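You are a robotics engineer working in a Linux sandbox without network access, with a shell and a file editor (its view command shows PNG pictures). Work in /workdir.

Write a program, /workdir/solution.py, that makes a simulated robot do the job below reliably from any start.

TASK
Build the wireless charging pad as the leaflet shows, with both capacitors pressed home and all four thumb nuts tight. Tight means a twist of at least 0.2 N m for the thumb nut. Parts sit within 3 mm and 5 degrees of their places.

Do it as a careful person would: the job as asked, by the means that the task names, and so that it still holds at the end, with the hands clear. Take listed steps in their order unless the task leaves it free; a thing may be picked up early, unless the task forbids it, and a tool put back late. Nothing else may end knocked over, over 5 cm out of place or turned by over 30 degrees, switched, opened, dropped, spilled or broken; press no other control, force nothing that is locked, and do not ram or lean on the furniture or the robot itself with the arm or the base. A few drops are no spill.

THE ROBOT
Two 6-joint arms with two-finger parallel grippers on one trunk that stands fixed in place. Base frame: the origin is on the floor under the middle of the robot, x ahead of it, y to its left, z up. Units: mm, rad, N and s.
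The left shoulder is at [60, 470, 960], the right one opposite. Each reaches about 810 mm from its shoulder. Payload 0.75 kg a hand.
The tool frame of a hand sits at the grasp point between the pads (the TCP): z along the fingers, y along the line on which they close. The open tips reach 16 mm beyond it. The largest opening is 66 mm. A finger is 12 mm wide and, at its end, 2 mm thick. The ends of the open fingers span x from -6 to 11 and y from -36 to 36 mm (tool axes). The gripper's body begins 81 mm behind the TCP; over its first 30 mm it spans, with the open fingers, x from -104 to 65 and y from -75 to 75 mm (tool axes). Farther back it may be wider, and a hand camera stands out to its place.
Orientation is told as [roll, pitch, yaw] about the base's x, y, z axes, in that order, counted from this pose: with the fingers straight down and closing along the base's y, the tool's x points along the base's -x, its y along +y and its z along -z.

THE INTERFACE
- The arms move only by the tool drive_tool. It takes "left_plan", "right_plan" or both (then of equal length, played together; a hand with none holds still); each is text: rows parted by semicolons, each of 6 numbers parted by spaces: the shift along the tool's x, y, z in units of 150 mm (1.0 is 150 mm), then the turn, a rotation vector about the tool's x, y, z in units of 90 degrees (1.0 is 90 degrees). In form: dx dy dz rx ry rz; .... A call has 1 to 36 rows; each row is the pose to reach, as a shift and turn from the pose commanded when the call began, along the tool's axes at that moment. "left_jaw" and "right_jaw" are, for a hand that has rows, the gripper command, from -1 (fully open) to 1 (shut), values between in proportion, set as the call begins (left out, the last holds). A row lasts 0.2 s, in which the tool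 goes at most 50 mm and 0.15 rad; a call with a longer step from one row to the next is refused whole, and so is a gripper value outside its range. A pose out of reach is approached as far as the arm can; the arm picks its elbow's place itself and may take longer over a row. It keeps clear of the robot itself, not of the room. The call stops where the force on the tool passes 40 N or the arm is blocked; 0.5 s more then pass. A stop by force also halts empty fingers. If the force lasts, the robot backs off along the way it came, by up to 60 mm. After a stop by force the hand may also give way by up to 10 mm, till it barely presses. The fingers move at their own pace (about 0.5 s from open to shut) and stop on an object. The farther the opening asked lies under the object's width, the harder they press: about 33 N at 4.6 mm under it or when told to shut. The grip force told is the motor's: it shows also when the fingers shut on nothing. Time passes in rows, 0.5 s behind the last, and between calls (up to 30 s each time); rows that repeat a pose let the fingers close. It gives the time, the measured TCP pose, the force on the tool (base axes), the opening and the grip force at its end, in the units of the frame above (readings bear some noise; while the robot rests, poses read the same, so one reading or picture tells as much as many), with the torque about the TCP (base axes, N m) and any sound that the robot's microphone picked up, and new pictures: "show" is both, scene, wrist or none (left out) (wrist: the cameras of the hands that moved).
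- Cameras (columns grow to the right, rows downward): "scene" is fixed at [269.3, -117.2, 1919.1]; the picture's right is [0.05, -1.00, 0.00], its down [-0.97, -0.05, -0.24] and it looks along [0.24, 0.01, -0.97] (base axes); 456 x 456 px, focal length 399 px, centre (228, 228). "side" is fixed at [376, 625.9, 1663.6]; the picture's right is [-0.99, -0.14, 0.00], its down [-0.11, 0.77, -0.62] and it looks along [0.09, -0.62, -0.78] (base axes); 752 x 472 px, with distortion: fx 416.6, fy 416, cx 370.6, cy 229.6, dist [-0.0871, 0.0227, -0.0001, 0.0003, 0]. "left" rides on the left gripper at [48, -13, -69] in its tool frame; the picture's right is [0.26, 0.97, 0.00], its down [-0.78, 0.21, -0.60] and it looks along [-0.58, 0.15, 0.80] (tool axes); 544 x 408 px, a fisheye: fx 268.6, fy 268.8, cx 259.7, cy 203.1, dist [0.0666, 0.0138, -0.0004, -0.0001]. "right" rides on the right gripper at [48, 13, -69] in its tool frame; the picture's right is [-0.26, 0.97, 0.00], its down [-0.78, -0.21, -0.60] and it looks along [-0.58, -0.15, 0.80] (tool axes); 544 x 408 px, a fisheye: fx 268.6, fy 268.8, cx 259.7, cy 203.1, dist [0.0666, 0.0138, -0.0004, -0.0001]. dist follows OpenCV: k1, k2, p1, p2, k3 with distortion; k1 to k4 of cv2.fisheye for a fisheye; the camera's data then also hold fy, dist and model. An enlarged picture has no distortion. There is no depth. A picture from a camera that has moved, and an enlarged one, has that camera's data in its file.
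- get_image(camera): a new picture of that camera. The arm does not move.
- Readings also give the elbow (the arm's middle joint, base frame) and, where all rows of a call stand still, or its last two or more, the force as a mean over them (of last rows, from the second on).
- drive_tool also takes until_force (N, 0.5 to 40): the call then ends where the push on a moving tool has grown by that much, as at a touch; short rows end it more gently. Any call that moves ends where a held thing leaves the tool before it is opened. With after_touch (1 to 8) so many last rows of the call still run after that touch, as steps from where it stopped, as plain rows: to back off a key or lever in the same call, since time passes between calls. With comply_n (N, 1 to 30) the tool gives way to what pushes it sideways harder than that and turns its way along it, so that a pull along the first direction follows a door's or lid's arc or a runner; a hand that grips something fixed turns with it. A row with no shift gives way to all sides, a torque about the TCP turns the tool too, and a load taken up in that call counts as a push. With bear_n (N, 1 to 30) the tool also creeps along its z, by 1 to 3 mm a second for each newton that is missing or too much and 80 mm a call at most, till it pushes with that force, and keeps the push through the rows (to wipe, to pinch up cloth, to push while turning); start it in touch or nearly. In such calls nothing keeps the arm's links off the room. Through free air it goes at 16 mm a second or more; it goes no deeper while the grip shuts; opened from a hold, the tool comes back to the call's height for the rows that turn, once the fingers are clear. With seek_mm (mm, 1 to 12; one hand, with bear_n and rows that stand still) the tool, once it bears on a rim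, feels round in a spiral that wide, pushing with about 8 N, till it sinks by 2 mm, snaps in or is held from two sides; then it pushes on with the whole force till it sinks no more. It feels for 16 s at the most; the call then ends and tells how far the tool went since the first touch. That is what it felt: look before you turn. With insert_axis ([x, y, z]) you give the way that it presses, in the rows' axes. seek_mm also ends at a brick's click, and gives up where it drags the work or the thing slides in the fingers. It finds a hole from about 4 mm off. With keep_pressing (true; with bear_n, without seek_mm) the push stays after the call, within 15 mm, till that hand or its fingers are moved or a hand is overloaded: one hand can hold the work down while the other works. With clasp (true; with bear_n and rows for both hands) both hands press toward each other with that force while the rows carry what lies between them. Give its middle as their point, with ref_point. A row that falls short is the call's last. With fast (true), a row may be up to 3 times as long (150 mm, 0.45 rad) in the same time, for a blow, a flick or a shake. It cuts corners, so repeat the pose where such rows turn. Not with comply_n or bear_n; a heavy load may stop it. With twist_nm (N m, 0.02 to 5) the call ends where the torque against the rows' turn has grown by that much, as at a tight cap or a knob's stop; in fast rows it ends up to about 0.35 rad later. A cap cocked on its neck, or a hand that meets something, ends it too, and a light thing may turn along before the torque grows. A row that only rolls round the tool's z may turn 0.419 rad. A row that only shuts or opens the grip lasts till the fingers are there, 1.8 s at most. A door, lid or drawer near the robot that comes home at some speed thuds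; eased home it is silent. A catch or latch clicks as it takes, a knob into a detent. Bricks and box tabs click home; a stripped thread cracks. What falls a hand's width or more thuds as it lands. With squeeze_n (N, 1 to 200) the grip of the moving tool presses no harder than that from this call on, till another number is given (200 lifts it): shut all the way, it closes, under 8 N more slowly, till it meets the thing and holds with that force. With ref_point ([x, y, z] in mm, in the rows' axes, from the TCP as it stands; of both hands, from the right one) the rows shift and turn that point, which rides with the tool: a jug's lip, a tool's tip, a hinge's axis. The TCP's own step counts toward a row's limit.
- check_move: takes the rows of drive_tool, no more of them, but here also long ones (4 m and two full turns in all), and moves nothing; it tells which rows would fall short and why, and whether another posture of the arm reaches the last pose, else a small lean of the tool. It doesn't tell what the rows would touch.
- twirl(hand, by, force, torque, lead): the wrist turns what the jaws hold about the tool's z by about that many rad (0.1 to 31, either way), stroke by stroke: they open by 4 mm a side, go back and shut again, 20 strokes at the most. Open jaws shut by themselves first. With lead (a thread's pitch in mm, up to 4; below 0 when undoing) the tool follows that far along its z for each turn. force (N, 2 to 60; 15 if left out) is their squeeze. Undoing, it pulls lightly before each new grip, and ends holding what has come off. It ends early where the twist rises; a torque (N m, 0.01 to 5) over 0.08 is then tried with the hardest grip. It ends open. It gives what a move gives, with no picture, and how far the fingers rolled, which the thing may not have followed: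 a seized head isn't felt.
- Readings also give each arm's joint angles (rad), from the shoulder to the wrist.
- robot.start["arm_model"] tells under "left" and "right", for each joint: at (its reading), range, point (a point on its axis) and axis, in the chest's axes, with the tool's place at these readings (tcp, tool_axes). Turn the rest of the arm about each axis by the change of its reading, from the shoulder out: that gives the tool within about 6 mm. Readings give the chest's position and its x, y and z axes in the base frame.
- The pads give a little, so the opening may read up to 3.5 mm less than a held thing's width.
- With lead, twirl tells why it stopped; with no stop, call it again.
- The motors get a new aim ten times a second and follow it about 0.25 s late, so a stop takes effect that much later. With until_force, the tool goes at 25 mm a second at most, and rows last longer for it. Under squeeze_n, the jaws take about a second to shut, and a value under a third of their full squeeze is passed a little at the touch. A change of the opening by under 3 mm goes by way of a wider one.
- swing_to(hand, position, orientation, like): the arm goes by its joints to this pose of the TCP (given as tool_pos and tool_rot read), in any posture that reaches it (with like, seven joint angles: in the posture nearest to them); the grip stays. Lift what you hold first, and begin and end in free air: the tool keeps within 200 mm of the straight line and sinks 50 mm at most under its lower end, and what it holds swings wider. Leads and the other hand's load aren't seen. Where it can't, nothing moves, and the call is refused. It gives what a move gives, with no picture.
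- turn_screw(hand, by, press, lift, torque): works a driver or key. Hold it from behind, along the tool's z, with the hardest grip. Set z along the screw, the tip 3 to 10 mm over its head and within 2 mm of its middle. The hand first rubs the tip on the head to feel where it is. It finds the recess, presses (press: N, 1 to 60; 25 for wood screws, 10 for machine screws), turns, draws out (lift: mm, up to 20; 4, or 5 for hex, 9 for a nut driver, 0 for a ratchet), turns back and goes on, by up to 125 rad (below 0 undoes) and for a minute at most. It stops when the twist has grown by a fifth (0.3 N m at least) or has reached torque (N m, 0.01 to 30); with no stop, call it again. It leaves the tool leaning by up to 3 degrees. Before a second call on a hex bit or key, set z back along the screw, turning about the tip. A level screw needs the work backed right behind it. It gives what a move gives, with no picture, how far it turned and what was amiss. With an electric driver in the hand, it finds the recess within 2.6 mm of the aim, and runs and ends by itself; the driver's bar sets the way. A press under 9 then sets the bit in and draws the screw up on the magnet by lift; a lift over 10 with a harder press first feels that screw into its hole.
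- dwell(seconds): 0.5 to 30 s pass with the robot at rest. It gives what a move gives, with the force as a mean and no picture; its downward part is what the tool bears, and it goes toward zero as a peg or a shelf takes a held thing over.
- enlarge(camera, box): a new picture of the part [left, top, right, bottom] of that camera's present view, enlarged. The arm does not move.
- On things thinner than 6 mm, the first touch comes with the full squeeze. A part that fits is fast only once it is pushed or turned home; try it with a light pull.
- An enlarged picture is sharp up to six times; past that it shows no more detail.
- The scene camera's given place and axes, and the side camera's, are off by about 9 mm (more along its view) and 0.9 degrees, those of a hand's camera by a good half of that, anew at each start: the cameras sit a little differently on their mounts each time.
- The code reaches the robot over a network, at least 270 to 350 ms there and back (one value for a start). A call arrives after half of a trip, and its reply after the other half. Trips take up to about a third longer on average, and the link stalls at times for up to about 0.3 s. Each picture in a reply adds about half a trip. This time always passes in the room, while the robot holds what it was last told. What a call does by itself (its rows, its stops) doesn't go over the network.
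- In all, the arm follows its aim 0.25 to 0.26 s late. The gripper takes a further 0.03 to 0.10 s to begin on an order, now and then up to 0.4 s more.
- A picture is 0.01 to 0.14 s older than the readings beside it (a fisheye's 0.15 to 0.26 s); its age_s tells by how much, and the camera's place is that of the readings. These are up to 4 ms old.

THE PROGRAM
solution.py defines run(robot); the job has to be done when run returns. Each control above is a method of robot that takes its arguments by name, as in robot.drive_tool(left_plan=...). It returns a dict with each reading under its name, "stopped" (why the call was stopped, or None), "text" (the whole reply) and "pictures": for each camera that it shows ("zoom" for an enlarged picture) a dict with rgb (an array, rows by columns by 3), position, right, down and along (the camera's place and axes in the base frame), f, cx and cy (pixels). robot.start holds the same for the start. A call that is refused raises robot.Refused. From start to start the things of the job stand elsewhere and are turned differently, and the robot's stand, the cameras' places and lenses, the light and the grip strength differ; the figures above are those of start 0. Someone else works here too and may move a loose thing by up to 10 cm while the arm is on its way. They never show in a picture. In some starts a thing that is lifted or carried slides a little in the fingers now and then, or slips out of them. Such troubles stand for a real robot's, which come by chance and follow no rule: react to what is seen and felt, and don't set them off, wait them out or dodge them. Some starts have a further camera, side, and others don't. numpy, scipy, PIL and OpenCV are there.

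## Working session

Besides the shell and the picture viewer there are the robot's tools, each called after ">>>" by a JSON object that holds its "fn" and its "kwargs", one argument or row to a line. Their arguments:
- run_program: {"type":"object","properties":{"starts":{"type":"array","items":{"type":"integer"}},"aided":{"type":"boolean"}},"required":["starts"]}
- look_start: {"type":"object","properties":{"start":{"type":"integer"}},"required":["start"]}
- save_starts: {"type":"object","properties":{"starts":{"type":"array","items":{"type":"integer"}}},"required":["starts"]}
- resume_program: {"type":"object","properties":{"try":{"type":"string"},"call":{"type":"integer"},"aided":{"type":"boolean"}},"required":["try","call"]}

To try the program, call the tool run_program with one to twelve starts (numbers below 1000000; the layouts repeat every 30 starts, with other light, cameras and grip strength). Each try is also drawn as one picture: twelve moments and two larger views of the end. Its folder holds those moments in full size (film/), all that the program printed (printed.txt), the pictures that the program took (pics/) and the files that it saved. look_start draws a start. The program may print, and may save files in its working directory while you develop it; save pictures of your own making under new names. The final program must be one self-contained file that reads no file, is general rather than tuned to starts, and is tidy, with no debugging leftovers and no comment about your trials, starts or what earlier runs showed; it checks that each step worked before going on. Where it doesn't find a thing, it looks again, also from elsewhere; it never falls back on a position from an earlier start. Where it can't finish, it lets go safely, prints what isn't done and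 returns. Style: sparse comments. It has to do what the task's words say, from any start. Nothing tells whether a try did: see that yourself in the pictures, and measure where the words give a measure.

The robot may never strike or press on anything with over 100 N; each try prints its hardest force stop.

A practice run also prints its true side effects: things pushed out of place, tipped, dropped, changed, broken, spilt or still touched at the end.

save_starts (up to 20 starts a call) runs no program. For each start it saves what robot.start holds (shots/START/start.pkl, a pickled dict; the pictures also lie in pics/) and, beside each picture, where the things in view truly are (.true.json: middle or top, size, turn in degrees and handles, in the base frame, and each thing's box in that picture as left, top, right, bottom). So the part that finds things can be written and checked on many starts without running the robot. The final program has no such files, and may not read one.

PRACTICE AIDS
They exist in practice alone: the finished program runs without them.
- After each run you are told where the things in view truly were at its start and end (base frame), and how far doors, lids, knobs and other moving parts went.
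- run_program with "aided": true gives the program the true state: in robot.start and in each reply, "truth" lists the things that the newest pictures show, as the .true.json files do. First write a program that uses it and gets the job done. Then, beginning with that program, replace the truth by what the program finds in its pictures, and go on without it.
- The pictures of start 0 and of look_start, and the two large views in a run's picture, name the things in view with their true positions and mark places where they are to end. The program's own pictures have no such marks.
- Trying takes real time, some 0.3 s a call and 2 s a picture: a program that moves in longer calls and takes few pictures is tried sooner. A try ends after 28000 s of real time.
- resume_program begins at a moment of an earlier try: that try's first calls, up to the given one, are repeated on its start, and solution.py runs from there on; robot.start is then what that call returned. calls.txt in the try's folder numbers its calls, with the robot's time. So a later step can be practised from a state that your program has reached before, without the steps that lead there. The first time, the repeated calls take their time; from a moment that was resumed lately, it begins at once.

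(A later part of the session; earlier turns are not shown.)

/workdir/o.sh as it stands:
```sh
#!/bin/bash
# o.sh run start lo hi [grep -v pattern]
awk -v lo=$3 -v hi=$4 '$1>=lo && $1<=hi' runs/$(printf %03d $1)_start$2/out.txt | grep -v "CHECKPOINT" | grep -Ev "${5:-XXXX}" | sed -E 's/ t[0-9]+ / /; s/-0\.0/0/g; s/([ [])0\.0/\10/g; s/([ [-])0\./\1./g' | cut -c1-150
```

>>> {"fn": "run_program", "kwargs": {
  "starts": [13,6,43,36,2,10,15,0,4]
}}

```text
start 13: the program ran to its end; ended at 281 s after 89 calls; force stops 1, the hardest at 40 N; side effects: none; picture: runs/026_start13/film.png
truly, at the start (base frame, mm): pad base middle [587.0, 30.0, 774.0], turned -88.0 degrees; ferrite bar middle [474.0, 485.0, 746.0], turned -59.0 degrees; ferrite bar middle [638.0, 511.0, 746.0], turned 74.0 degrees; ferrite bar middle [500.0, 229.0, 751.0], turned -167.0 degrees; ferrite bar middle [417.0, 94.0, 746.0], turned -20.0 degrees; ferrite bar middle [413.0, 37.0, 746.0], turned 41.0 degrees; ferrite bar middle [417.0, 376.0, 746.0], turned -86.0 degrees; copper coil middle [631.0, 260.0, 757.0], turned -90.0 degrees; clear cover middle [641.0, -225.0, 770.0], turned -90.0 degrees; spacer middle [400.0, -148.0, 760.0], turned 157.0 degrees; spacer middle [660.0, -431.0, 760.0], turned -6.0 degrees; spacer middle [444.0, -43.0, 760.0], turned -51.0 degrees; spacer middle [572.0, -103.0, 765.0], turned 26.0 degrees; film capacitor middle [569.0, 431.0, 764.0], turned 115.0 degrees; film capacitor middle [723.0, 384.0, 758.0], turned -95.0 degrees; thumb nut middle [458.0, -215.0, 752.0], turned 128.0 degrees
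truly, at the end (base frame, mm): pad base middle [587.0, 30.0, 774.0], turned -88.0 degrees; ferrite bar middle [474.0, 485.0, 746.0], turned -59.0 degrees; ferrite bar middle [638.0, 511.0, 746.0], turned 74.0 degrees; ferrite bar middle [500.0, 229.0, 751.0], turned -167.0 degrees; ferrite bar middle [417.0, 94.0, 746.0], turned -20.0 degrees; ferrite bar middle [413.0, 37.0, 746.0], turned 41.0 degrees; ferrite bar middle [417.0, 376.0, 746.0], turned -86.0 degrees; copper coil middle [631.0, 260.0, 757.0], turned -90.0 degrees; clear cover middle [639.0, -226.0, 770.0], turned -90.0 degrees; spacer middle [400.0, -148.0, 760.0], turned 157.0 degrees; spacer middle [660.0, -431.0, 760.0], turned -6.0 degrees; spacer middle [444.0, -43.0, 760.0], turned -51.0 degrees; spacer middle [570.0, -104.0, 765.0], turned 26.0 degrees; film capacitor middle [569.0, 431.0, 764.0], turned 115.0 degrees; film capacitor middle [723.0, 384.0, 758.0], turned -95.0 degrees; thumb nut middle [456.0, -216.0, 752.0], turned 128.0 degrees

start 6: the program ran to its end; ended at 281 s after 91 calls; force stops 1, the hardest at 41 N; side effects: none; picture: runs/026_start6/film.png
truly, at the start (base frame, mm): pad base middle [600.0, 40.0, 774.0], turned -90.0 degrees; ferrite bar middle [753.0, 482.0, 746.0], turned 117.0 degrees; ferrite bar middle [764.0, 341.0, 746.0], turned -76.0 degrees; ferrite bar middle [402.0, 300.0, 746.0], turned -53.0 degrees; ferrite bar middle [468.0, 210.0, 751.0], turned -90.0 degrees; ferrite bar middle [448.0, 498.0, 746.0], turned -11.0 degrees; ferrite bar middle [447.0, 93.0, 746.0], turned -124.0 degrees; copper coil middle [631.0, 260.0, 757.0], turned -90.0 degrees; clear cover middle [648.0, -235.0, 770.0], turned -88.0 degrees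; spacer middle [403.0, -333.0, 760.0], turned -108.0 degrees; spacer middle [446.0, -63.0, 760.0], turned 36.0 degrees; spacer middle [426.0, 33.0, 760.0], turned -165.0 degrees; spacer middle [462.0, -144.0, 765.0], turned 74.0 degrees; film capacitor middle [390.0, 452.0, 750.0], turned 74.0 degrees; film capacitor middle [500.0, 413.0, 763.0], turned -18.0 degrees; thumb nut middle [404.0, -37.0, 747.0], turned 93.0 degrees
truly, at the end (base frame, mm): pad base middle [600.0, 40.0, 774.0], turned -90.0 degrees; ferrite bar middle [753.0, 482.0, 746.0], turned 117.0 degrees; ferrite bar middle [764.0, 341.0, 746.0], turned -76.0 degrees; ferrite bar middle [402.0, 300.0, 746.0], turned -53.0 degrees; ferrite bar middle [468.0, 210.0, 751.0], turned -90.0 degrees; ferrite bar middle [448.0, 498.0, 746.0], turned -11.0 degrees; ferrite bar middle [447.0, 93.0, 746.0], turned -124.0 degrees; copper coil middle [631.0, 260.0, 757.0], turned -90.0 degrees; clear cover middle [646.0, -236.0, 770.0], turned -89.0 degrees; spacer middle [403.0, -333.0, 760.0], turned -108.0 degrees; spacer middle [446.0, -63.0, 760.0], turned 36.0 degrees; spacer middle [426.0, 33.0, 760.0], turned -165.0 degrees; spacer middle [460.0, -144.0, 765.0], turned 74.0 degrees; film capacitor middle [390.0, 452.0, 750.0], turned 74.0 degrees; film capacitor middle [500.0, 413.0, 763.0], turned -18.0 degrees; thumb nut middle [404.0, -37.0, 747.0], turned 93.0 degrees

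start 43: the program ran to its end; ended at 193 s after 56 calls; force stops 1, the hardest at 40 N; side effects: none; picture: runs/026_start43/film.png
truly, at the start (base frame, mm): pad base middle [587.0, 30.0, 774.0], turned -88.0 degrees; ferrite bar middle [474.0, 485.0, 746.0], turned -59.0 degrees; ferrite bar middle [638.0, 511.0, 746.0], turned 74.0 degrees; ferrite bar middle [500.0, 229.0, 751.0], turned -167.0 degrees; ferrite bar middle [417.0, 94.0, 746.0], turned -20.0 degrees; ferrite bar middle [413.0, 37.0, 746.0], turned 41.0 degrees; ferrite bar middle [417.0, 376.0, 746.0], turned -86.0 degrees; copper coil middle [631.0, 260.0, 757.0], turned -90.0 degrees; clear cover middle [641.0, -225.0, 770.0], turned -90.0 degrees; spacer middle [400.0, -148.0, 760.0], turned 157.0 degrees; spacer middle [660.0, -431.0, 760.0], turned -6.0 degrees; spacer middle [444.0, -43.0, 760.0], turned -51.0 degrees; spacer middle [572.0, -103.0, 765.0], turned 26.0 degrees; film capacitor middle [569.0, 431.0, 764.0], turned 115.0 degrees; film capacitor middle [723.0, 384.0, 758.0], turned -95.0 degrees; thumb nut middle [458.0, -215.0, 752.0], turned 128.0 degrees
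truly, at the end (base frame, mm): pad base middle [587.0, 30.0, 774.0], turned -88.0 degrees; ferrite bar middle [474.0, 485.0, 746.0], turned -59.0 degrees; ferrite bar middle [638.0, 511.0, 746.0], turned 74.0 degrees; ferrite bar middle [500.0, 229.0, 751.0], turned -167.0 degrees; ferrite bar middle [417.0, 94.0, 746.0], turned -20.0 degrees; ferrite bar middle [413.0, 37.0, 746.0], turned 41.0 degrees; ferrite bar middle [417.0, 376.0, 746.0], turned -86.0 degrees; copper coil middle [631.0, 260.0, 757.0], turned -90.0 degrees; clear cover middle [639.0, -226.0, 770.0], turned -90.0 degrees; spacer middle [400.0, -148.0, 760.0], turned 157.0 degrees; spacer middle [660.0, -431.0, 760.0], turned -6.0 degrees; spacer middle [444.0, -43.0, 760.0], turned -51.0 degrees; spacer middle [570.0, -104.0, 765.0], turned 26.0 degrees; film capacitor middle [569.0, 431.0, 764.0], turned 115.0 degrees; film capacitor middle [723.0, 384.0, 758.0], turned -95.0 degrees; thumb nut middle [456.0, -215.0, 752.0], turned 128.0 degrees
Not done: stopped in row 3 (right hand): the force on the tool passed its limit at 40 N (the readings are from after the stop); the commanded pose is now the measured one.

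start 36: the program ran to its end; ended at 276 s after 88 calls; force stops 0; side effects: none; picture: runs/026_start36/film.png
truly, at the start (base frame, mm): pad base middle [600.0, 40.0, 774.0], turned -90.0 degrees; ferrite bar middle [753.0, 482.0, 746.0], turned 117.0 degrees; ferrite bar middle [764.0, 341.0, 746.0], turned -76.0 degrees; ferrite bar middle [402.0, 300.0, 746.0], turned -53.0 degrees; ferrite bar middle [468.0, 210.0, 751.0], turned -90.0 degrees; ferrite bar middle [448.0, 498.0, 746.0], turned -11.0 degrees; ferrite bar middle [447.0, 93.0, 746.0], turned -124.0 degrees; copper coil middle [631.0, 260.0, 757.0], turned -90.0 degrees; clear cover middle [648.0, -235.0, 770.0], turned -88.0 degrees; spacer middle [403.0, -333.0, 760.0], turned -108.0 degrees; spacer middle [446.0, -63.0, 760.0], turned 36.0 degrees; spacer middle [426.0, 33.0, 760.0], turned -165.0 degrees; spacer middle [462.0, -144.0, 765.0], turned 74.0 degrees; film capacitor middle [390.0, 452.0, 750.0], turned 74.0 degrees; film capacitor middle [500.0, 413.0, 763.0], turned -18.0 degrees; thumb nut middle [404.0, -37.0, 747.0], turned 93.0 degrees
truly, at the end (base frame, mm): pad base middle [600.0, 40.0, 774.0], turned -90.0 degrees; ferrite bar middle [753.0, 482.0, 746.0], turned 117.0 degrees; ferrite bar middle [764.0, 341.0, 746.0], turned -76.0 degrees; ferrite bar middle [402.0, 300.0, 746.0], turned -53.0 degrees; ferrite bar middle [468.0, 210.0, 751.0], turned -90.0 degrees; ferrite bar middle [448.0, 498.0, 746.0], turned -11.0 degrees; ferrite bar middle [447.0, 93.0, 746.0], turned -124.0 degrees; copper coil middle [631.0, 260.0, 757.0], turned -90.0 degrees; clear cover middle [647.0, -236.0, 770.0], turned -89.0 degrees; spacer middle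 [403.0, -333.0, 760.0], turned -108.0 degrees; spacer middle [446.0, -63.0, 760.0], turned 36.0 degrees; spacer middle [426.0, 33.0, 760.0], turned -165.0 degrees; spacer middle [460.0, -144.0, 765.0], turned 74.0 degrees; film capacitor middle [390.0, 452.0, 750.0], turned 74.0 degrees; film capacitor middle [500.0, 413.0, 763.0], turned -18.0 degrees; thumb nut middle [404.0, -37.0, 747.0], turned 93.0 degrees

start 2: the program ran to its end; ended at 429 s after 126 calls; force stops 0; side effects: none; picture: runs/026_start2/film.png
truly, at the start (base frame, mm): pad base middle [500.0, 40.0, 774.0], turned -90.0 degrees; ferrite bar middle [586.0, 156.0, 746.0], turned -173.0 degrees; ferrite bar middle [611.0, 467.0, 746.0], turned -129.0 degrees; ferrite bar middle [352.0, 491.0, 746.0], turned 31.0 degrees; ferrite bar middle [448.0, 374.0, 751.0], turned -50.0 degrees; ferrite bar middle [699.0, 371.0, 746.0], turned 100.0 degrees; ferrite bar middle [307.0, 428.0, 746.0], turned 115.0 degrees; copper coil middle [531.0, 260.0, 757.0], turned -90.0 degrees; clear cover middle [541.0, -225.0, 770.0], turned -90.0 degrees; spacer middle [571.0, -403.0, 760.0], turned 76.0 degrees; spacer middle [601.0, -107.0, 765.0], turned 134.0 degrees; spacer middle [355.0, 102.0, 760.0], turned 174.0 degrees; spacer middle [494.0, -368.0, 760.0], turned -3.0 degrees; film capacitor middle [360.0, 354.0, 763.0], turned -44.0 degrees; film capacitor middle [525.0, 514.0, 758.0], turned -32.0 degrees; thumb nut middle [320.0, -15.0, 747.0], turned -109.0 degrees
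truly, at the end (base frame, mm): pad base middle [410.0, 8.0, 774.0], turned -90.0 degrees; ferrite bar middle [586.0, 156.0, 746.0], turned -173.0 degrees; ferrite bar middle [611.0, 467.0, 746.0], turned -129.0 degrees; ferrite bar middle [352.0, 491.0, 746.0], turned 31.0 degrees; ferrite bar middle [448.0, 374.0, 751.0], turned -50.0 degrees; ferrite bar middle [699.0, 371.0, 746.0], turned 100.0 degrees; ferrite bar middle [307.0, 428.0, 746.0], turned 115.0 degrees; copper coil middle [531.0, 260.0, 757.0], turned -90.0 degrees; clear cover middle [541.0, -225.0, 770.0], turned -90.0 degrees; spacer middle [571.0, -403.0, 760.0], turned 76.0 degrees; spacer middle [601.0, -107.0, 765.0], turned 134.0 degrees; spacer middle [376.0, 217.0, 765.0], turned -171.0 degrees; spacer middle [494.0, -368.0, 760.0], turned -3.0 degrees; film capacitor middle [360.0, 354.0, 763.0], turned -44.0 degrees; film capacitor middle [525.0, 514.0, 758.0], turned -32.0 degrees; thumb nut middle [386.0, -120.0, 752.0], turned -109.0 degrees

start 10: the program ran to its end; ended at 665 s after 210 calls; force stops 0; side effects: none; picture: runs/026_start10/film.png
truly, at the start (base frame, mm): pad base middle [535.0, 86.0, 774.0], turned -98.0 degrees; ferrite bar middle [459.0, 589.0, 746.0], turned -92.0 degrees; ferrite bar middle [371.0, 167.0, 746.0], turned -134.0 degrees; ferrite bar middle [533.0, 449.0, 751.0], turned 119.0 degrees; ferrite bar middle [474.0, 434.0, 751.0], turned 151.0 degrees; ferrite bar middle [430.0, 292.0, 751.0], turned 0.0 degrees; ferrite bar middle [749.0, 349.0, 746.0], turned -27.0 degrees; copper coil middle [581.0, 310.0, 757.0], turned -90.0 degrees; clear cover middle [591.0, -175.0, 770.0], turned -90.0 degrees; spacer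 middle [351.0, 119.0, 760.0], turned -15.0 degrees; spacer middle [348.0, -288.0, 760.0], turned -159.0 degrees; spacer middle [453.0, -398.0, 760.0], turned -13.0 degrees; spacer middle [368.0, -219.0, 760.0], turned -113.0 degrees; film capacitor middle [609.0, 528.0, 758.0], turned -56.0 degrees; film capacitor middle [762.0, 425.0, 758.0], turned 53.0 degrees; thumb nut middle [463.0, -324.0, 747.0], turned 80.0 degrees
truly, at the end (base frame, mm): pad base middle [432.0, 59.0, 774.0], turned -91.0 degrees; ferrite bar middle [459.0, 589.0, 746.0], turned -92.0 degrees; ferrite bar middle [469.0, 371.0, 751.0], turned -104.0 degrees; ferrite bar middle [533.0, 449.0, 751.0], turned 119.0 degrees; ferrite bar middle [474.0, 434.0, 751.0], turned 152.0 degrees; ferrite bar middle [430.0, 292.0, 751.0], turned 0.0 degrees; ferrite bar middle [749.0, 349.0, 746.0], turned -27.0 degrees; copper coil middle [581.0, 310.0, 757.0], turned -90.0 degrees; clear cover middle [591.0, -176.0, 770.0], turned -90.0 degrees; spacer middle [424.0, 341.0, 765.0], turned 16.0 degrees; spacer middle [348.0, -288.0, 760.0], turned -159.0 degrees; spacer middle [453.0, -398.0, 760.0], turned -13.0 degrees; spacer middle [368.0, -219.0, 760.0], turned -113.0 degrees; film capacitor middle [609.0, 528.0, 758.0], turned -56.0 degrees; film capacitor middle [762.0, 425.0, 758.0], turned 53.0 degrees; thumb nut middle [336.0, -13.0, 808.0], turned 122.0 degrees

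start 15: the program ran to its end; ended at 414 s after 130 calls; force stops 1, the hardest at 47 N; side effects: pad nut1 is still touched; picture: runs/026_start15/film.png
truly, at the start (base frame, mm): pad base middle [519.0, 84.0, 774.0], turned 78.0 degrees; ferrite bar middle [727.0, 470.0, 746.0], turned -81.0 degrees; ferrite bar middle [452.0, 429.0, 751.0], turned -133.0 degrees; ferrite bar middle [349.0, 596.0, 746.0], turned 141.0 degrees; ferrite bar middle [300.0, 320.0, 746.0], turned 86.0 degrees; ferrite bar middle [364.0, 410.0, 751.0], turned 106.0 degrees; ferrite bar middle [324.0, 165.0, 746.0], turned 131.0 degrees; copper coil middle [531.0, 310.0, 757.0], turned -90.0 degrees; clear cover middle [541.0, -175.0, 770.0], turned -90.0 degrees; spacer middle [310.0, -136.0, 760.0], turned -172.0 degrees; spacer middle [532.0, -293.0, 765.0], turned -90.0 degrees; spacer middle [309.0, -74.0, 760.0], turned -61.0 degrees; spacer middle [422.0, -217.0, 765.0], turned -134.0 degrees; film capacitor middle [429.0, 535.0, 758.0], turned -68.0 degrees; film capacitor middle [614.0, 516.0, 750.0], turned -23.0 degrees; thumb nut middle [343.0, 14.0, 747.0], turned -64.0 degrees
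truly, at the end (base frame, mm): pad base middle [381.0, 58.0, 774.0], turned 88.0 degrees; ferrite bar middle [727.0, 470.0, 746.0], turned -81.0 degrees; ferrite bar middle [452.0, 429.0, 751.0], turned -133.0 degrees; ferrite bar middle [349.0, 596.0, 746.0], turned 141.0 degrees; ferrite bar middle [300.0, 320.0, 746.0], turned 86.0 degrees; ferrite bar middle [364.0, 410.0, 751.0], turned 106.0 degrees; ferrite bar middle [410.0, 361.0, 751.0], turned 164.0 degrees; copper coil middle [531.0, 310.0, 757.0], turned -90.0 degrees; clear cover middle [541.0, -175.0, 770.0], turned -90.0 degrees; spacer middle [310.0, -136.0, 760.0], turned -172.0 degrees; spacer middle [532.0, -293.0, 765.0], turned -90.0 degrees; spacer middle [309.0, -74.0, 760.0], turned -61.0 degrees; spacer middle [422.0, -217.0, 765.0], turned -134.0 degrees; film capacitor middle [429.0, 535.0, 758.0], turned -68.0 degrees; film capacitor middle [614.0, 516.0, 750.0], turned -23.0 degrees; thumb nut middle [403.0, 266.0, 752.0], turned -35.0 degrees
Not done: stopped in row 8 (right hand): the force on the tool passed its limit at 47 N (the readings are from after the stop); the commanded pose is now the measured one.

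start 0: the program ran to its end; ended at 592 s after 167 calls; force stops 0; side effects: none; picture: runs/026_start0/film.png
truly, at the start (base frame, mm): pad base middle [600.0, -60.0, 774.0], turned -90.0 degrees; ferrite bar middle [557.0, 282.0, 751.0], turned 179.0 degrees; ferrite bar middle [474.0, 133.0, 751.0], turned 28.0 degrees; ferrite bar middle [730.0, 383.0, 746.0], turned -82.0 degrees; ferrite bar middle [401.0, 302.0, 746.0], turned -122.0 degrees; ferrite bar middle [573.0, 381.0, 746.0], turned 62.0 degrees; ferrite bar middle [411.0, -14.0, 746.0], turned 66.0 degrees; copper coil middle [637.0, 164.0, 757.0], turned -4.0 degrees; clear cover middle [641.0, -325.0, 770.0], turned -90.0 degrees; spacer middle [433.0, -94.0, 760.0], turned 159.0 degrees; spacer middle [501.0, -393.0, 765.0], turned -157.0 degrees; spacer middle [548.0, -177.0, 760.0], turned 69.0 degrees; spacer middle [533.0, -525.0, 760.0], turned -164.0 degrees; film capacitor middle [493.0, 328.0, 764.0], turned -77.0 degrees; film capacitor middle [648.0, 379.0, 758.0], turned -49.0 degrees; thumb nut middle [527.0, -272.0, 752.0], turned 39.0 degrees
truly, at the end (base frame, mm): pad base middle [480.0, -23.0, 774.0], turned -91.0 degrees; ferrite bar middle [557.0, 282.0, 751.0], turned 179.0 degrees; ferrite bar middle [474.0, 133.0, 751.0], turned 28.0 degrees; ferrite bar middle [730.0, 383.0, 746.0], turned -82.0 degrees; ferrite bar middle [401.0, 302.0, 746.0], turned -122.0 degrees; ferrite bar middle [573.0, 381.0, 746.0], turned 62.0 degrees; ferrite bar middle [481.0, -265.0, 751.0], turned 30.0 degrees; copper coil middle [472.0, -23.0, 772.0], turned -91.0 degrees; clear cover middle [641.0, -325.0, 770.0], turned -90.0 degrees; spacer middle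 [488.0, -223.0, 765.0], turned 143.0 degrees; spacer middle [501.0, -393.0, 765.0], turned -157.0 degrees; spacer middle [548.0, -177.0, 760.0], turned 69.0 degrees; spacer middle [533.0, -525.0, 760.0], turned -164.0 degrees; film capacitor middle [575.0, -85.0, 770.0], turned -91.0 degrees; film capacitor middle [577.0, 35.0, 770.0], turned -91.0 degrees; thumb nut middle [527.0, -272.0, 752.0], turned 39.0 degrees

start 4: the program ran to its end; ended at 331 s after 101 calls; force stops 0; side effects: none; picture: runs/026_start4/film.png
truly, at the start (base frame, mm): pad base middle [589.0, 78.0, 774.0], turned -88.0 degrees; ferrite bar middle [489.0, 391.0, 751.0], turned 140.0 degrees; ferrite bar middle [704.0, 513.0, 746.0], turned -1.0 degrees; ferrite bar middle [573.0, 538.0, 746.0], turned -68.0 degrees; ferrite bar middle [420.0, 85.0, 746.0], turned 118.0 degrees; ferrite bar middle [476.0, 254.0, 751.0], turned -81.0 degrees; ferrite bar middle [432.0, 178.0, 746.0], turned -152.0 degrees; copper coil middle [631.0, 310.0, 757.0], turned -90.0 degrees; clear cover middle [641.0, -175.0, 770.0], turned -90.0 degrees; spacer middle [422.0, -194.0, 760.0], turned -52.0 degrees; spacer middle [503.0, -234.0, 765.0], turned -102.0 degrees; spacer middle [419.0, -107.0, 760.0], turned 158.0 degrees; spacer middle [396.0, -154.0, 760.0], turned 65.0 degrees; film capacitor middle [470.0, 533.0, 758.0], turned -17.0 degrees; film capacitor middle [568.0, 436.0, 763.0], turned -113.0 degrees; thumb nut middle [424.0, -339.0, 747.0], turned 62.0 degrees
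truly, at the end (base frame, mm): pad base middle [482.0, 59.0, 774.0], turned -89.0 degrees; ferrite bar middle [489.0, 391.0, 751.0], turned 140.0 degrees; ferrite bar middle [704.0, 513.0, 746.0], turned -1.0 degrees; ferrite bar middle [573.0, 538.0, 746.0], turned -68.0 degrees; ferrite bar middle [511.0, 337.0, 751.0], turned 164.0 degrees; ferrite bar middle [476.0, 254.0, 751.0], turned -81.0 degrees; ferrite bar middle [469.0, 343.0, 751.0], turned -105.0 degrees; copper coil middle [474.0, 59.0, 772.0], turned -89.0 degrees; clear cover middle [641.0, -175.0, 770.0], turned -90.0 degrees; spacer middle [422.0, -194.0, 760.0], turned -52.0 degrees; spacer middle [503.0, -234.0, 765.0], turned -102.0 degrees; spacer middle [419.0, -107.0, 760.0], turned 158.0 degrees; spacer middle [396.0, -154.0, 760.0], turned 65.0 degrees; film capacitor middle [470.0, 533.0, 758.0], turned -17.0 degrees; film capacitor middle [568.0, 436.0, 763.0], turned -113.0 degrees; thumb nut middle [424.0, -339.0, 747.0], turned 62.0 degrees
```

```bash
cd /workdir; for s in 13 6 36; do echo == $s; ./o.sh 26 $s 33 200 'home|base |reached' | awk '/push/{l=$0;next} {if(l)print l; l=""; print}' | cut -c1-110; done; cat v/d5b.txt | grep -E "==|NONE|no way|--|Error" | tr '\n' ' '
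```

```text
== 13
34 refit thumb nut .83 412 False [.5 .3 -.1 1.1 -.7 .1] 
34 PRY 1 (432,-273,754 t6) [.1 1.0 10.0]
43 push [-.1 -.3 0 0 -.5 -.4] [7.6 2.2 34.5]
48 refit thumb nut .73 410 False [-.7 -.1 .1 -.2 -4.1 .4] 
48 PRY -1 (431,-273,754 t7) [-.6 1.0 9.9]
58 push [-1.1 -.6 0 0 -.3 -.3] [6.4 2.6 36.5]
62 refit thumb nut .78 416 False [.5 0 -.4 -2.6 3.2 -.6] 
62 PRY 1 (431,-273,754 t8) [0 1.5 9.9]
69 push [1.0 -.2 .1 0 -.7 -.2] [6.1 2.1 28.0]
70 stopped stopped in row 3 (right hand): the force on the tool passed its limit at 40 N (the readings are fro
75 refit thumb nut .79 414 False [-2.4 0 .4 1.2 1.9 -.3] 
75 PRY -1 (429,-273,754 t8) [.3 1.3 9.9]
83 push [-.4 .3 0 0 -.3 -.4] [3.1 1.0 33.6]
88 refit thumb nut .77 414 False [-.2 -.3 0 .8 -.1 0] 
89 END
== 6
34 refit thumb nut .80 416 False [-.4 .2 -.3 -.4 2.8 .1] 
34 PRY 1 (462,-376,753 t10) [1.7 -.1 9.8]
42 push [-.5 .4 .3 -.1 -.3 -.2] [6.8 1.1 34.3]
47 refit thumb nut .83 416 False [-.9 .2 .7 -2.7 .8 .5] 
47 PRY -1 (461,-376,754 t11) [1.9 .4 9.8]
57 push [-.5 0 -.5 0 -.2 -.3] [10.8 1.6 35.4]
61 refit thumb nut .81 414 False [-1.6 -.4 .4 3.0 -2.0 -.5] 
61 PRY 1 (460,-376,754 t9) [1.5 -.1 9.9]
71 push [.3 .8 -1.4 -.1 -.3 0] [12.3 3.2 36.5]
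75 refit thumb nut .83 414 False [-1.5 -.7 -.8 -1.1 -.7 .2] 
75 PRY -1 (458,-377,753 t8) [1.4 .1 9.9]
83 push [.3 .2 .1 .1 -.3 -.4] [8.6 -.5 33.1]
85 stopped stopped in row 3 (right hand): the force on the tool passed its limit at 41 N (the readings are fro
90 refit thumb nut .83 416 False [-.2 1.6 .6 -1.9 -.5 .3] 
91 END
== 36
34 refit thumb nut .79 414 False [.7 1.1 -4.2 -1.1 8.4 -.1] 
34 PRY -1 (464,-376,754 t8) [1.5 .2 9.9]
42 push [1.7 -.1 -.3 -.2 -.5 .1] [11.1 1.5 32.4]
47 refit thumb nut .76 410 False [-.5 -.1 -.4 .3 2.4 -.1] 
47 PRY 1 (464,-376,753 t11) [1.9 .1 9.8]
56 push [.1 1.2 -.1 .3 -.3 -.4] [7.7 1.4 32.2]
61 refit thumb nut .79 414 False [-1.1 0 .6 -1.6 .4 .3] 
61 PRY -1 (463,-376,754 t11) [1.9 .4 9.8]
69 push [0 -.9 0 -.3 -.2 -.1] [7.6 .1 31.4]
74 refit thumb nut .78 414 False [-.6 .2 -.4 2.1 -.8 -.4] 
74 PRY 1 (462,-376,754 t10) [1.8 0 9.8]
82 push [1.0 1.0 -.3 .2 -.4 -.4] [9.3 .7 33.1]
87 refit thumb nut .78 416 False [-.7 0 .2 -.6 -.4 .1] 
88 END
== 023_start0 == 021_start10 == 021_start15 == 021_start16 == 021_start19 == 021_start2 == 021_start3 == 021_start4 == 021_start7 == 021_start8 == 021_start9 == 023_start22 == 023_start26 == 023_start5 == 024_start31 == 024_start41 == 024_start42 == 024_start44 == 024_start47 == 024_start48 == 024_start50 == 024_start54 == 024_start58 
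```

```bash
cd /workdir && for s in 2 10 15; do echo == $s; n=$(grep FLIP runs/026_start$s/out.txt | head -1 | cut -d' ' -f1); ./o.sh 26 $s $n 300 'home|base |reached|lower|skew|lined|shut|down' | cut -c1-120; done
```

```text
== 2
67 FLIP 0 3.31
67 carry thumb nut r(392,-368,747 t0) w25 l38 q1.98 g9 -> r(428,-407,752 t90) w25 l52 q1.11 g9 stop
69 refit thumb nut .74 140 True [-.7 -.5 .2 0 0 0] 
72 held .98/0.42 138 px 2.2 NEW [2.1 .6 -2.1 .1 .7 .2] w 23.8
75 held .80/0.79 138 px .3  [-.1 0 .2 .3 .1 -.4] w 23.8
80 refit thumb nut .76 204 True [-1.6 -2.0 .3 0 0 .6] 
80 FLIP -1 6.35
80 carry thumb nut r(427,-409,753 t90) w25 l40 q2.03 g9 -> r(470,-431,747 t180) w25 l52 q0.96 g9 stop
81 refit thumb nut .76 191 True [0 .6 0 0 0 -.6] 
84 held .75/0.57 194 px 1.2 NEW [-.1 .1 .8 -.5 -1.1 -.2] w 23.8
86 held .76/0.75 191 px .6  [-.2 .2 .3 -.1 -.2 .1] w 23.8
91 refit thumb nut .85 270 True [.3 0 .3 .1 0 0] 
91 routes thumb nut [0]
91 carry thumb nut r(471,-432,747 t0) w25 l0 q1.64 g9 -> r(320,-61,802 t0) w25 l0 q1.25 g9 seat
92 refit thumb nut .62 200 True [-2.7 1.0 -.3 0 0 0] 
95 found thumb nut .65/1.59 (470,-431,747 t180)
95 routes thumb nut [15.6]
95 carry thumb nut r(470,-431,747 t180) w25 l52 q0.96 g9 -> r(308,-101,752 t90) w25 l38 q1.93 g5 stop
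96 refit thumb nut .88 267 True [1.0 -1.0 .1 .1 0 0] 
99 held .73/0.51 159 px 1.3 NEW [.1 0 .6 .7 -1.0 .4] w 23.8
102 held .82/0.71 172 px .9  [-.3 .2 .3 .2 1.0 .1] w 23.8
107 refit thumb nut .83 193 True [-.1 .9 0 .1 0 -1.4] 
107 routes thumb nut [5.1]
107 carry thumb nut r(309,-98,752 t90) w25 l37 q0.75 g5 -> r(320,-61,802 t0) w25 l52 q1.05 g9 seat
108 refit thumb nut .89 144 True [-.3 -.7 .2 .1 0 -.5] 
113 held .73/0.50 117 px 1.2 NEW [-.5 -.2 .7 -.3 4.4 .2] w 23.8
115 held .83/0.61 172 px 1.1 NEW [1.0 .5 -1.9 .9 -1.3 -.7] w 23.8
116 held .93/0.88 169 px .7  [.3 .1 -.9 -.4 -1.5 .2] w 23.8
121 held .90/0.79 173 px .6  [.6 .1 -1.1 -.3 .9 .4] w 23.8
121 in [.4 -.6 7.2 .5 .3 .6]
125 inspect thumb nut .73 408 [-.1 -.4 6.0 2.3 -.9 0]
126 END
== 10
141 FLIP 0 3.37
141 carry thumb nut r(461,-330,747 t0) w25 l38 q1.67 g9 -> r(497,-396,752 t90) w25 l52 q1.16 g9 stop
143 refit thumb nut .66 154 True [-1.6 -.1 .1 0 0 0] 
146 held .87/0.53 151 px 1.3 NEW [1.0 .4 -2.3 .7 1.2 -.6] w 23.4
148 held .83/0.78 152 px 1.5  [-.3 0 .3 -1.4 -.3 2.3] w 23.4
153 refit thumb nut .86 208 True [-1.3 1.8 .3 .1 0 -.1] 
153 FLIP -1 4.73
153 carry thumb nut r(496,-393,753 t90) w25 l38 q1.50 g5 -> r(527,-432,747 t180) w25 l52 q0.99 g9 stop
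154 refit thumb nut .79 203 True [-.6 -1.1 0 .1 0 .2] 
158 held .64/0.61 217 px .8 NEW [-.5 0 .3 -.5 -.7 -.2] w 23.3
161 held .71/0.69 224 px .4  [-.5 -.1 .9 .1 -.2 0] w 23.3
166 refit thumb nut .80 271 True [.5 -.7 .1 0 .1 0] 
166 routes thumb nut [0]
166 carry thumb nut r(529,-432,747 t0) w25 l0 q1.34 g9 -> r(338,-18,802 t0) w25 l0 q0.96 g9 seat
167 refit thumb nut .63 202 True [-1.2 1.6 0 0 0 0] 
170 found thumb nut .67/1.60 (528,-431,747 t180)
170 routes thumb nut [14.2]
170 carry thumb nut r(528,-431,747 t180) w25 l37 q0.91 g9 -> r(353,-90,752 t90) w25 l52 q1.46 g9 stop
171 refit thumb nut .71 248 True [-.7 .4 .2 0 0 0] 
175 held .65/0.45 234 px 1.6 NEW [.4 .3 -1.9 .2 1.0 .1] w 23.8
178 held .76/0.72 233 px .5  [-.4 -.1 .8 -.4 .7 .6] w 23.8
183 refit thumb nut .68 284 True [.7 2.8 .5 0 .1 .2] 
183 routes thumb nut [3.4]
183 carry thumb nut r(354,-87,753 t90) w25 l38 q0.88 g9 -> r(338,-18,802 t0) w25 l52 q1.10 g9 seat
185 refit thumb nut .73 208 True [.3 0 .3 0 0 1.3] 
190 held .81/0.61 178 px 1.1 NEW [.5 .3 -1.6 .3 -2.0 -.2] w 23.4
193 held .88/0.78 180 px .8  [.4 .1 -.4 .6 1.9 -.2] w 23.4
194 held .92/0.77 173 px 1.2 NEW [.3 0 .1 .6 2.8 -.2] w 23.4
195 held .92/0.92 175 px .2  [.1 0 0 0 .2 .3] w 23.4
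197 held .90/0.89 175 px .1  [.1 0 -.2 .1 -.2 .2] w 23.4
198 held .92/0.92 175 px .2  [.1 0 0 0 .2 .2] w 23.4
200 held .92/0.91 175 px .1  [0 0 -.1 .1 -.2 .1] w 23.4
201 held .94/0.93 175 px .2  [.1 0 0 .1 .3 .1] w 23.4
202 held .92/0.92 175 px .1  [0 0 0 0 .1 .2] w 23.4
205 held .92/0.70 174 px 1.2 NEW [.2 0 -.3 1.0 3.3 -.5] w 23.4
205 in [.6 -1.0 8.0 2.2 2.3 1.4]
209 inspect thumb nut .67 402 [-.2 0 7.1 2.1 2.4 0]
210 END
== 15
109 FLIP 0 2.99
109 carry thumb nut r(471,-343,747 t0) w25 l52 q0.98 g9 -> r(450,-392,752 t90) w25 l38 q1.00 g9 stop
111 refit thumb nut .89 208 True [.5 -1.2 .6 .1 .1 0] 
114 held .77/0.73 194 px .8 NEW [-.3 .1 .5 1.1 -.1 .1] w 23.9
116 held .80/0.78 197 px .4  [-.1 -.1 .3 .2 .2 -.1] w 23.9
121 refit thumb nut .76 170 True [.5 -9.1 0 0 .1 -.2] 
121 FLIP -1 1000.00
121 carry thumb nut r(450,-401,752 t90) w25 l0 q1.69 g9 -> r(498,-398,747 t180) w25 l90 q2.01 g0 stop
122 refit thumb nut .83 271 True [-.2 -.5 .1 0 .1 .9] 
125 held .81/0.50 249 px 1.6 NEW [.5 .1 -1.8 -.5 -.1 0] w 23.4
130 END
```

```bash
cd /workdir && for s in 0 4 10 15 2; do echo == $s; grep -E "slid|TROUBLE" runs/026_start$s/out.txt | sed -E 's/-0\.0/0/g; s/([ [])0\.0/\10/g; s/([ [-])0\./\1./g' | cut -c1-125; done; ./o.sh 26 0 95 170 'home|base |reached|lower|skew|shut|down|held' | cut -c1-120
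```

```text
== 0
55 t204 slide right 1.70 [-118.1 37.1 0 0 0 -.1]
60 t219 sliding [91.9 -34.0 0 0 0 -.2] [2.5 -6.3 .3 -.3 .6 -1.0] [-1.7 4.4 0 0 0 .5]
61 t222 sliding [65.6 -26.5 0 0 0 -.7] [1.8 -3.0 .3 0 .5 -.6] [-3.0 6.5 0 0 0 .8]
62 t225 sliding [37.2 -14.1 0 0 0 -.9] [-.6 1.3 -.2 -.2 .4 -.3] [-2.6 5.6 0 0 0 .9]
63 t228 sliding [11.0 -2.5 0 0 0 -1.2] [-.2 1.9 .3 .1 .2 .2] [-2.4 4.3 0 0 0 .8]
64 t230 sliding [4.0 -.3 0 0 0 -1.2] [.7 .6 .1 0 .3 .1] [-2.9 3.9 0 0 0 .7]
65 t232 sliding [-1.6 1.1 0 0 0 -.8] [-1.6 1.1 0 -.2 .2 .2] [-1.8 3.1 0 0 0 .7]
122 t440 TROUBLE the fingers met something
== 4
57 t210 slide left 1.24 [-108.3 46.2 0 0 0 -1.6]
62 t225 sliding [79.7 -29.7 0 0 0 -1.6] [-1.6 3.5 0 .4 .5 .9] [1.1 -2.4 0 0 0 -.5]
63 t227 sliding [54.0 -17.5 0 0 0 -.7] [2.2 2.6 0 .4 .4 .2] [-.4 -4.2 0 0 0 -.6]
64 t230 sliding [24.8 -6.5 0 0 0 1.1] [-.9 2.1 0 .5 .7 .6] [.3 -5.7 0 0 0 -.9]
65 t232 sliding [10.0 -.6 0 0 0 2.2] [2.2 1.0 -.1 .3 .5 .9] [-1.3 -6.4 0 0 0 -1.3]
66 t234 sliding [3.0 1.2 0 0 0 1.7] [-.2 1.1 .2 .2 .8 .3] [-1.1 -7.2 0 0 0 -1.4]
67 t236 sliding [1.8 1.3 0 0 0 1.7] [1.7 1.1 -.1 .5 .7 .5] [-2.3 -7.9 0 0 0 -1.7]
87 t290 slide left .10 [-2.2 -68.1 0 0 0 -1.8]
94 t312 sliding [8.3 38.8 0 0 0 2.5] [8.5 -1.1 .5 -.8 -.6 1.3] [-6.0 .8 0 0 0 -.6]
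95 t315 sliding [6.7 13.5 0 0 0 2.6] [5.3 1.6 1.7 -1.0 -.8 .5] [-9.7 -.3 0 0 0 -.9]
96 t318 sliding [3.5 6.5 0 0 0 1.6] [1.7 2.4 -.8 -1.3 -.7 .4] [-10.8 -2.0 0 0 0 -1.1]
97 t320 sliding [2.0 1.0 0 0 0 1.4] [.7 -.2 -.1 -1.3 -.8 .4] [-11.3 -1.9 0 0 0 -1.3]
== 10
48 t188 TROUBLE the jaws did not close on what was meant
88 t306 slide left .42 [-105.5 -30.3 0 0 0 8.5]
93 t321 sliding [78.1 26.4 0 0 0 -7.3] [.9 6.2 -.2 .4 .8 .9] [-.6 -4.4 0 0 0 -.4]
94 t324 sliding [51.4 18.2 0 0 0 -6.5] [1.1 3.0 .3 .3 .7 .1] [-1.4 -6.5 0 0 0 -.5]
95 t327 sliding [24.0 5.9 0 0 0 -5.7] [.3 -.6 .1 .5 .7 .2] [-1.6 -6.1 0 0 0 -.6]
96 t330 sliding [11.4 1.9 0 0 0 -4.1] [3.9 1.2 .4 .1 .2 .1] [-4.3 -6.9 0 0 0 -.6]
97 t332 sliding [3.4 -.7 0 0 0 -3.0] [-.2 -.8 -.2 .3 .3 0] [-4.2 -6.4 0 0 0 -.6]
98 t334 sliding [-3.1 -3.7 0 0 0 -1.8] [-3.0 -3.5 -.2 .4 .4 -.4] [-2.1 -3.9 0 0 0 -.4]
99 t335 sliding [-4.3 -4.5 0 0 0 -1.4] [-4.1 -4.6 .1 .3 .2 -1.0] [.8 -.7 0 0 0 .1]
100 t337 sliding [-4.5 -4.5 0 0 0 -1.4] [-3.1 -3.2 -.1 .1 .3 -.8] [3.0 1.6 0 0 0 .5]
101 t339 sliding [-4.2 -4.6 0 0 0 -1.4] [-2.9 -3.2 .1 -.1 .1 -.4] [5.0 3.8 0 0 0 .7]
104 t345 slide left 05 [4.4 5.0 0 0 0 1.4]
111 t366 sliding [2.9 4.5 0 0 0 -1.3] [4.3 5.7 0 .7 -.5 -.3] [-3.0 -4.0 0 0 0 .2]
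112 t368 sliding [7.8 9.5 0 0 0 -1.7] [7.8 9.3 0 1.2 -.1 1.0] [-8.4 -10.5 0 0 0 -.4]
113 t370 sliding [7.7 9.8 0 0 0 -1.6] [5.2 6.9 .2 1.2 -.2 .9] [-12.1 -15.3 0 0 0 -.8]
114 t373 sliding [7.7 9.7 0 0 0 -1.7] [5.4 6.5 -.3 1.8 0 1.0] [-15.8 -18.0 0 0 0 -1.3]
115 t376 sliding [8.0 9.9 0 0 0 -1.7] [5.8 6.7 -.3 1.9 -.1 1.0] [-18.0 -18.0 0 0 0 -1.8]
116 t378 sliding [8.0 10.1 0 0 0 -1.7] [5.4 6.9 0 1.7 -.5 .2] [-18.0 -18.0 0 0 0 -1.9]
119 t384 slide left 05 [-8.1 -9.8 0 0 0 1.8]
125 t401 sliding [-2.7 -2.0 0 0 0 -.5] [-5.0 -4.8 .4 -.5 .5 .1] [3.5 3.4 0 0 0 0]
126 t404 sliding [-3.2 -3.2 0 0 0 -.2] [-3.1 -3.1 -.1 -.5 .3 -.5] [5.7 5.6 0 0 0 .2]
127 t406 sliding [-3.4 -3.2 0 0 0 -.2] [-3.4 -3.0 -.1 -.8 .2 -.3] [8.0 7.7 0 0 0 .4]
128 t408 sliding [-4.2 -3.8 0 0 0 -.1] [-4.2 -3.7 -.3 -.6 .4 -.5] [11.0 10.3 0 0 0 .6]
129 t410 sliding [-5.5 -5.0 0 0 0 0] [-5.4 -4.8 .5 -.7 .7 -.7] [14.7 13.6 0 0 0 1.0]
130 t413 sliding [-7.0 -5.8 0 0 0 -.2] [-5.3 -4.0 .1 -1.0 .5 -.8] [18.0 16.5 0 0 0 1.4]
133 t419 slide left 05 [6.8 5.9 0 0 0 .2]
138 t432 sliding [1.8 1.3 0 0 0 -.5] [3.9 2.8 .5 .4 -.5 -.2] [-2.7 -2.0 0 0 0 .1]
== 15
55 t204 slide left .58 [-137.7 -21.1 0 0 0 12.5]
60 t220 sliding [109.9 20.8 0 0 0 -10.3] [1.3 6.3 -.2 .6 .6 .3] [-.9 -4.4 0 0 0 -.2]
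61 t222 sliding [83.6 15.5 0 0 0 -8.9] [2.5 2.2 -.1 .6 .4 .5] [-2.7 -5.9 0 0 0 -.4]
62 t225 sliding [52.5 8.9 0 0 0 -7.3] [-2.5 .9 -.1 .6 .4 .6] [-.9 -6.5 0 0 0 -.7]
63 t228 sliding [24.3 2.3 0 0 0 -6.0] [.7 .4 -.2 .2 .6 -.2] [-1.4 -6.8 0 0 0 -.6]
64 t231 sliding [7.7 -1.2 0 0 0 -5.0] [0 -.8 -.3 .4 .6 .3] [-1.4 -6.3 0 0 0 -.8]
65 t233 sliding [2.9 -2.1 0 0 0 -4.4] [.4 -1.3 -.1 .4 .8 .3] [-1.6 -5.3 0 0 0 -.9]
66 t235 sliding [-2.0 -2.4 0 0 0 -4.0] [-2.0 -2.2 .3 .3 .7 -.3] [-.2 -3.8 0 0 0 -.8]
67 t236 sliding [-3.4 -2.7 0 0 0 -3.7] [-3.4 -2.7 -.3 .4 .8 -.7] [2.2 -1.9 0 0 0 -.4]
68 t238 sliding [-3.7 -2.7 0 0 0 -3.6] [-3.6 -3.0 .5 .6 .9 -.9] [4.7 .2 0 0 0 0]
69 t240 sliding [-3.4 -2.4 0 0 0 -3.6] [-3.5 -2.7 -.4 .4 .9 -.5] [7.1 2.0 0 0 0 .3]
72 t247 slide left 00 [3.1 2.2 0 0 0 3.6]
77 t260 sliding [7.2 4.1 0 0 0 -2.5] [7.3 3.9 .1 0 -.5 .1] [-5.1 -2.7 0 0 0 0]
78 t262 sliding [7.6 4.2 0 0 0 -2.4] [5.1 3.2 .4 0 -.9 .5] [-8.7 -5.0 0 0 0 -.3]
79 t264 sliding [7.8 3.9 0 0 0 -2.4] [4.9 3.2 .1 -.1 -1.0 .5] [-12.1 -7.2 0 0 0 -.5]
80 t267 sliding [7.5 4.7 0 0 0 -2.2] [4.5 3.9 .2 .1 -1.2 .4] [-15.3 -9.9 0 0 0 -.7]
81 t270 sliding [7.7 5.0 0 0 0 -2.0] [5.2 3.6 -.2 .4 -1.4 .2] [-18.0 -12.4 0 0 0 -.8]
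82 t272 sliding [8.4 5.3 0 0 0 -2.0] [5.8 3.7 .1 .5 -1.4 .1] [-18.0 -15.0 0 0 0 -.9]
85 t278 slide left 00 [-8.7 -5.3 0 0 0 2.0]
92 t298 sliding [-3.2 -2.5 0 0 0 -2.6] [-5.8 -3.9 .7 -.3 .7 -.2] [4.1 2.7 0 0 0 .1]
93 t300 sliding [-6.0 -4.5 0 0 0 -2.7] [-5.7 -4.7 -.3 -.3 .5 -1.1] [8.1 6.0 0 0 0 .7]
94 t302 sliding [-6.2 -4.1 0 0 0 -2.6] [-4.1 -3.1 .3 -.4 .6 -.9] [10.9 8.1 0 0 0 1.1]
95 t305 sliding [-6.5 -4.2 0 0 0 -2.7] [-4.3 -3.1 -.2 -.4 .7 -.6] [14.0 10.3 0 0 0 1.4]
96 t307 sliding [-6.7 -3.9 0 0 0 -2.7] [-4.3 -3.0 0 -.3 1.0 -.9] [17.0 12.4 0 0 0 1.9]
97 t310 sliding [-6.8 -4.1 0 0 0 -2.7] [-4.4 -3.1 -.1 -.4 1.1 -.7] [18.0 14.6 0 0 0 2.2]
100 t316 slide left 00 [6.3 4.4 0 0 0 2.7]
105 t329 sliding [-1.3 -1.0 0 0 0 -2.1] [.7 -.1 0 .1 -.6 -.4] [-.5 .1 0 0 0 .2]
106 t330 sliding [.2 -.2 0 0 0 -1.8] [.1 -.2 .1 0 -.4 -.7] [-.6 .2 0 0 0 .6]
== 2
55 t204 slide left .37 [-88.5 -33.6 0 0 0 -.1]
60 t218 sliding [60.6 24.8 0 0 0 -.8] [0 1.8 .2 0 .6 .8] [0 -1.3 0 0 0 -.4]
61 t221 sliding [33.4 12.7 0 0 0 -.6] [.3 0 .7 .1 .5 -.2] [-.2 -1.2 0 0 0 -.3]
62 t224 sliding [8.7 1.6 0 0 0 -.3] [-1.5 -1.8 .5 0 .4 -.3] [.8 0 0 0 0 -.2]
63 t226 sliding [3.3 -.4 0 0 0 -.1] [.8 -.7 .2 -.2 .2 0] [.3 .6 0 0 0 -.2]
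64 t228 sliding [-.6 -1.3 0 0 0 -.2] [-.6 -1.2 -.1 -.3 .3 -.1] [.7 1.4 0 0 0 -.1]
104 refit capacitor .91 226 True [.2 -.2 -.4 0 .2 .3] .35
104 routes capacitor [4.9 9.2]
104 carry capacitor r(404,117,761 t0) w20 l30 q0.65 g9 -> r(569,-87,773 t0) w20 l30 q0.65 g9 seat
106 refit capacitor .66 196 True [-.3 0 .1 0 0 .6] 06
110 found capacitor .85/1.37 (404,117,761 t0)
110 routes capacitor [9.2 4.0]
110 carry capacitor r(404,117,761 t0) w20 l38 q0.84 g9 -> r(569,-87,773 t0) w20 l38 q0.76 g9 seat
112 refit capacitor .68 196 True [.1 -.4 .1 0 -.1 -.4] 09
116 found capacitor .63/1.14 (407,117,761 t14)
116 routes capacitor [9.2 5.7]
116 carry capacitor r(407,117,761 t14) w20 l34 q0.76 g9 -> r(569,-87,773 t0) w20 l30 q0.62 g9 seat
119 refit capacitor .47 466 False [0 .9 -2.1 -.3 4.1 -.5] .50
122 TROUBLE the fingers met something
124 routes capacitor [9.2 5.0]
124 carry capacitor r(407,118,759 t10) w20 l32 q0.71 g9 -> r(569,-87,773 t0) w20 l30 q0.63 g9 seat
126 refit capacitor .75 388 False [-2.8 -.5 1.8 1.6 8.4 -.3] .28
126 routes capacitor [9.2 4.7]
126 carry capacitor r(404,117,760 t1) w20 l30 q0.63 g9 -> r(569,-87,773 t0) w20 l30 q0.63 g9 seat
128 refit capacitor .75 468 False [-.2 -.4 .4 -.4 -.2 -.4] .17
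137 lined up [0 0] [-.6 .7 9.6 .1 0 .3]
138 lined up [0 0] [1.7 -1.0 11.3 .2 -.2 .1]
139 lined up [0 0] [.3 1.0 10.7 .2 -.1 -.1]
140 press [-.9 1.0 4.9 .2 0 0] [.6 -.9 3.9]
141 press [-1.2 1.0 3.1 .1 .2 0] [-5.8 -4.5 7.5]
142 press [-.9 1.2 2.7 0 .2 -.1] [3.7 .3 10.1]
143 press [-.9 1.1 1.3 -.1 .3 .1] [-2.3 -.3 11.9]
144 HEARD snap
144 press [-.7 1.2 -1.3 -.2 .2 .1] [9.4 5.6 13.9]
144 press [-.7 1.2 -1.3 -.2 .2 .1] [9.4 5.6 13.9]
144 press [-.7 1.2 -1.3 -.2 .2 .1] [9.4 5.6 13.9]
148 inspect capacitor .80 477 [-.3 .9 -.2 -.3 -.7 -.1]
148 routes capacitor [8.8]
148 carry capacitor l(646,378,761 t0) w20 l52 q1.32 g9 -> l(571,33,773 t0) w20 l52 q0.57 g9 seat
150 refit capacitor .88 168 True [-.1 .3 0 0 0 0] .17
156 lined up [0 .3] [-.7 .6 9.8 .1 .1 .1]
157 lined up [0 .3] [-.3 .2 10.5 .1 -.1 .1]
158 press [.1 .8 5.6 -.2 -.1 0] [-11.4 6.3 4.2]
159 press [.6 .8 4.5 -.3 -.2 0] [-7.8 2.3 6.2]
160 press [.8 .6 4.2 -.1 -.1 -.2] [-11.1 5.2 10.1]
161 press [.8 .9 3.9 -.3 -.4 -.1] [7.2 -4.9 10.6]
162 HEARD snap
162 press [-.2 .7 -.1 .2 -.6 -.1] [7.1 -5.1 12.5]
162 press [-.2 .7 -.1 .2 -.6 -.1] [7.1 -5.1 12.5]
162 press [-.2 .7 -.1 .2 -.6 -.1] [7.1 -5.1 12.5]
166 inspect capacitor .87 403 [.2 .1 -.5 -.2 -1.5 0]
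167 END
```

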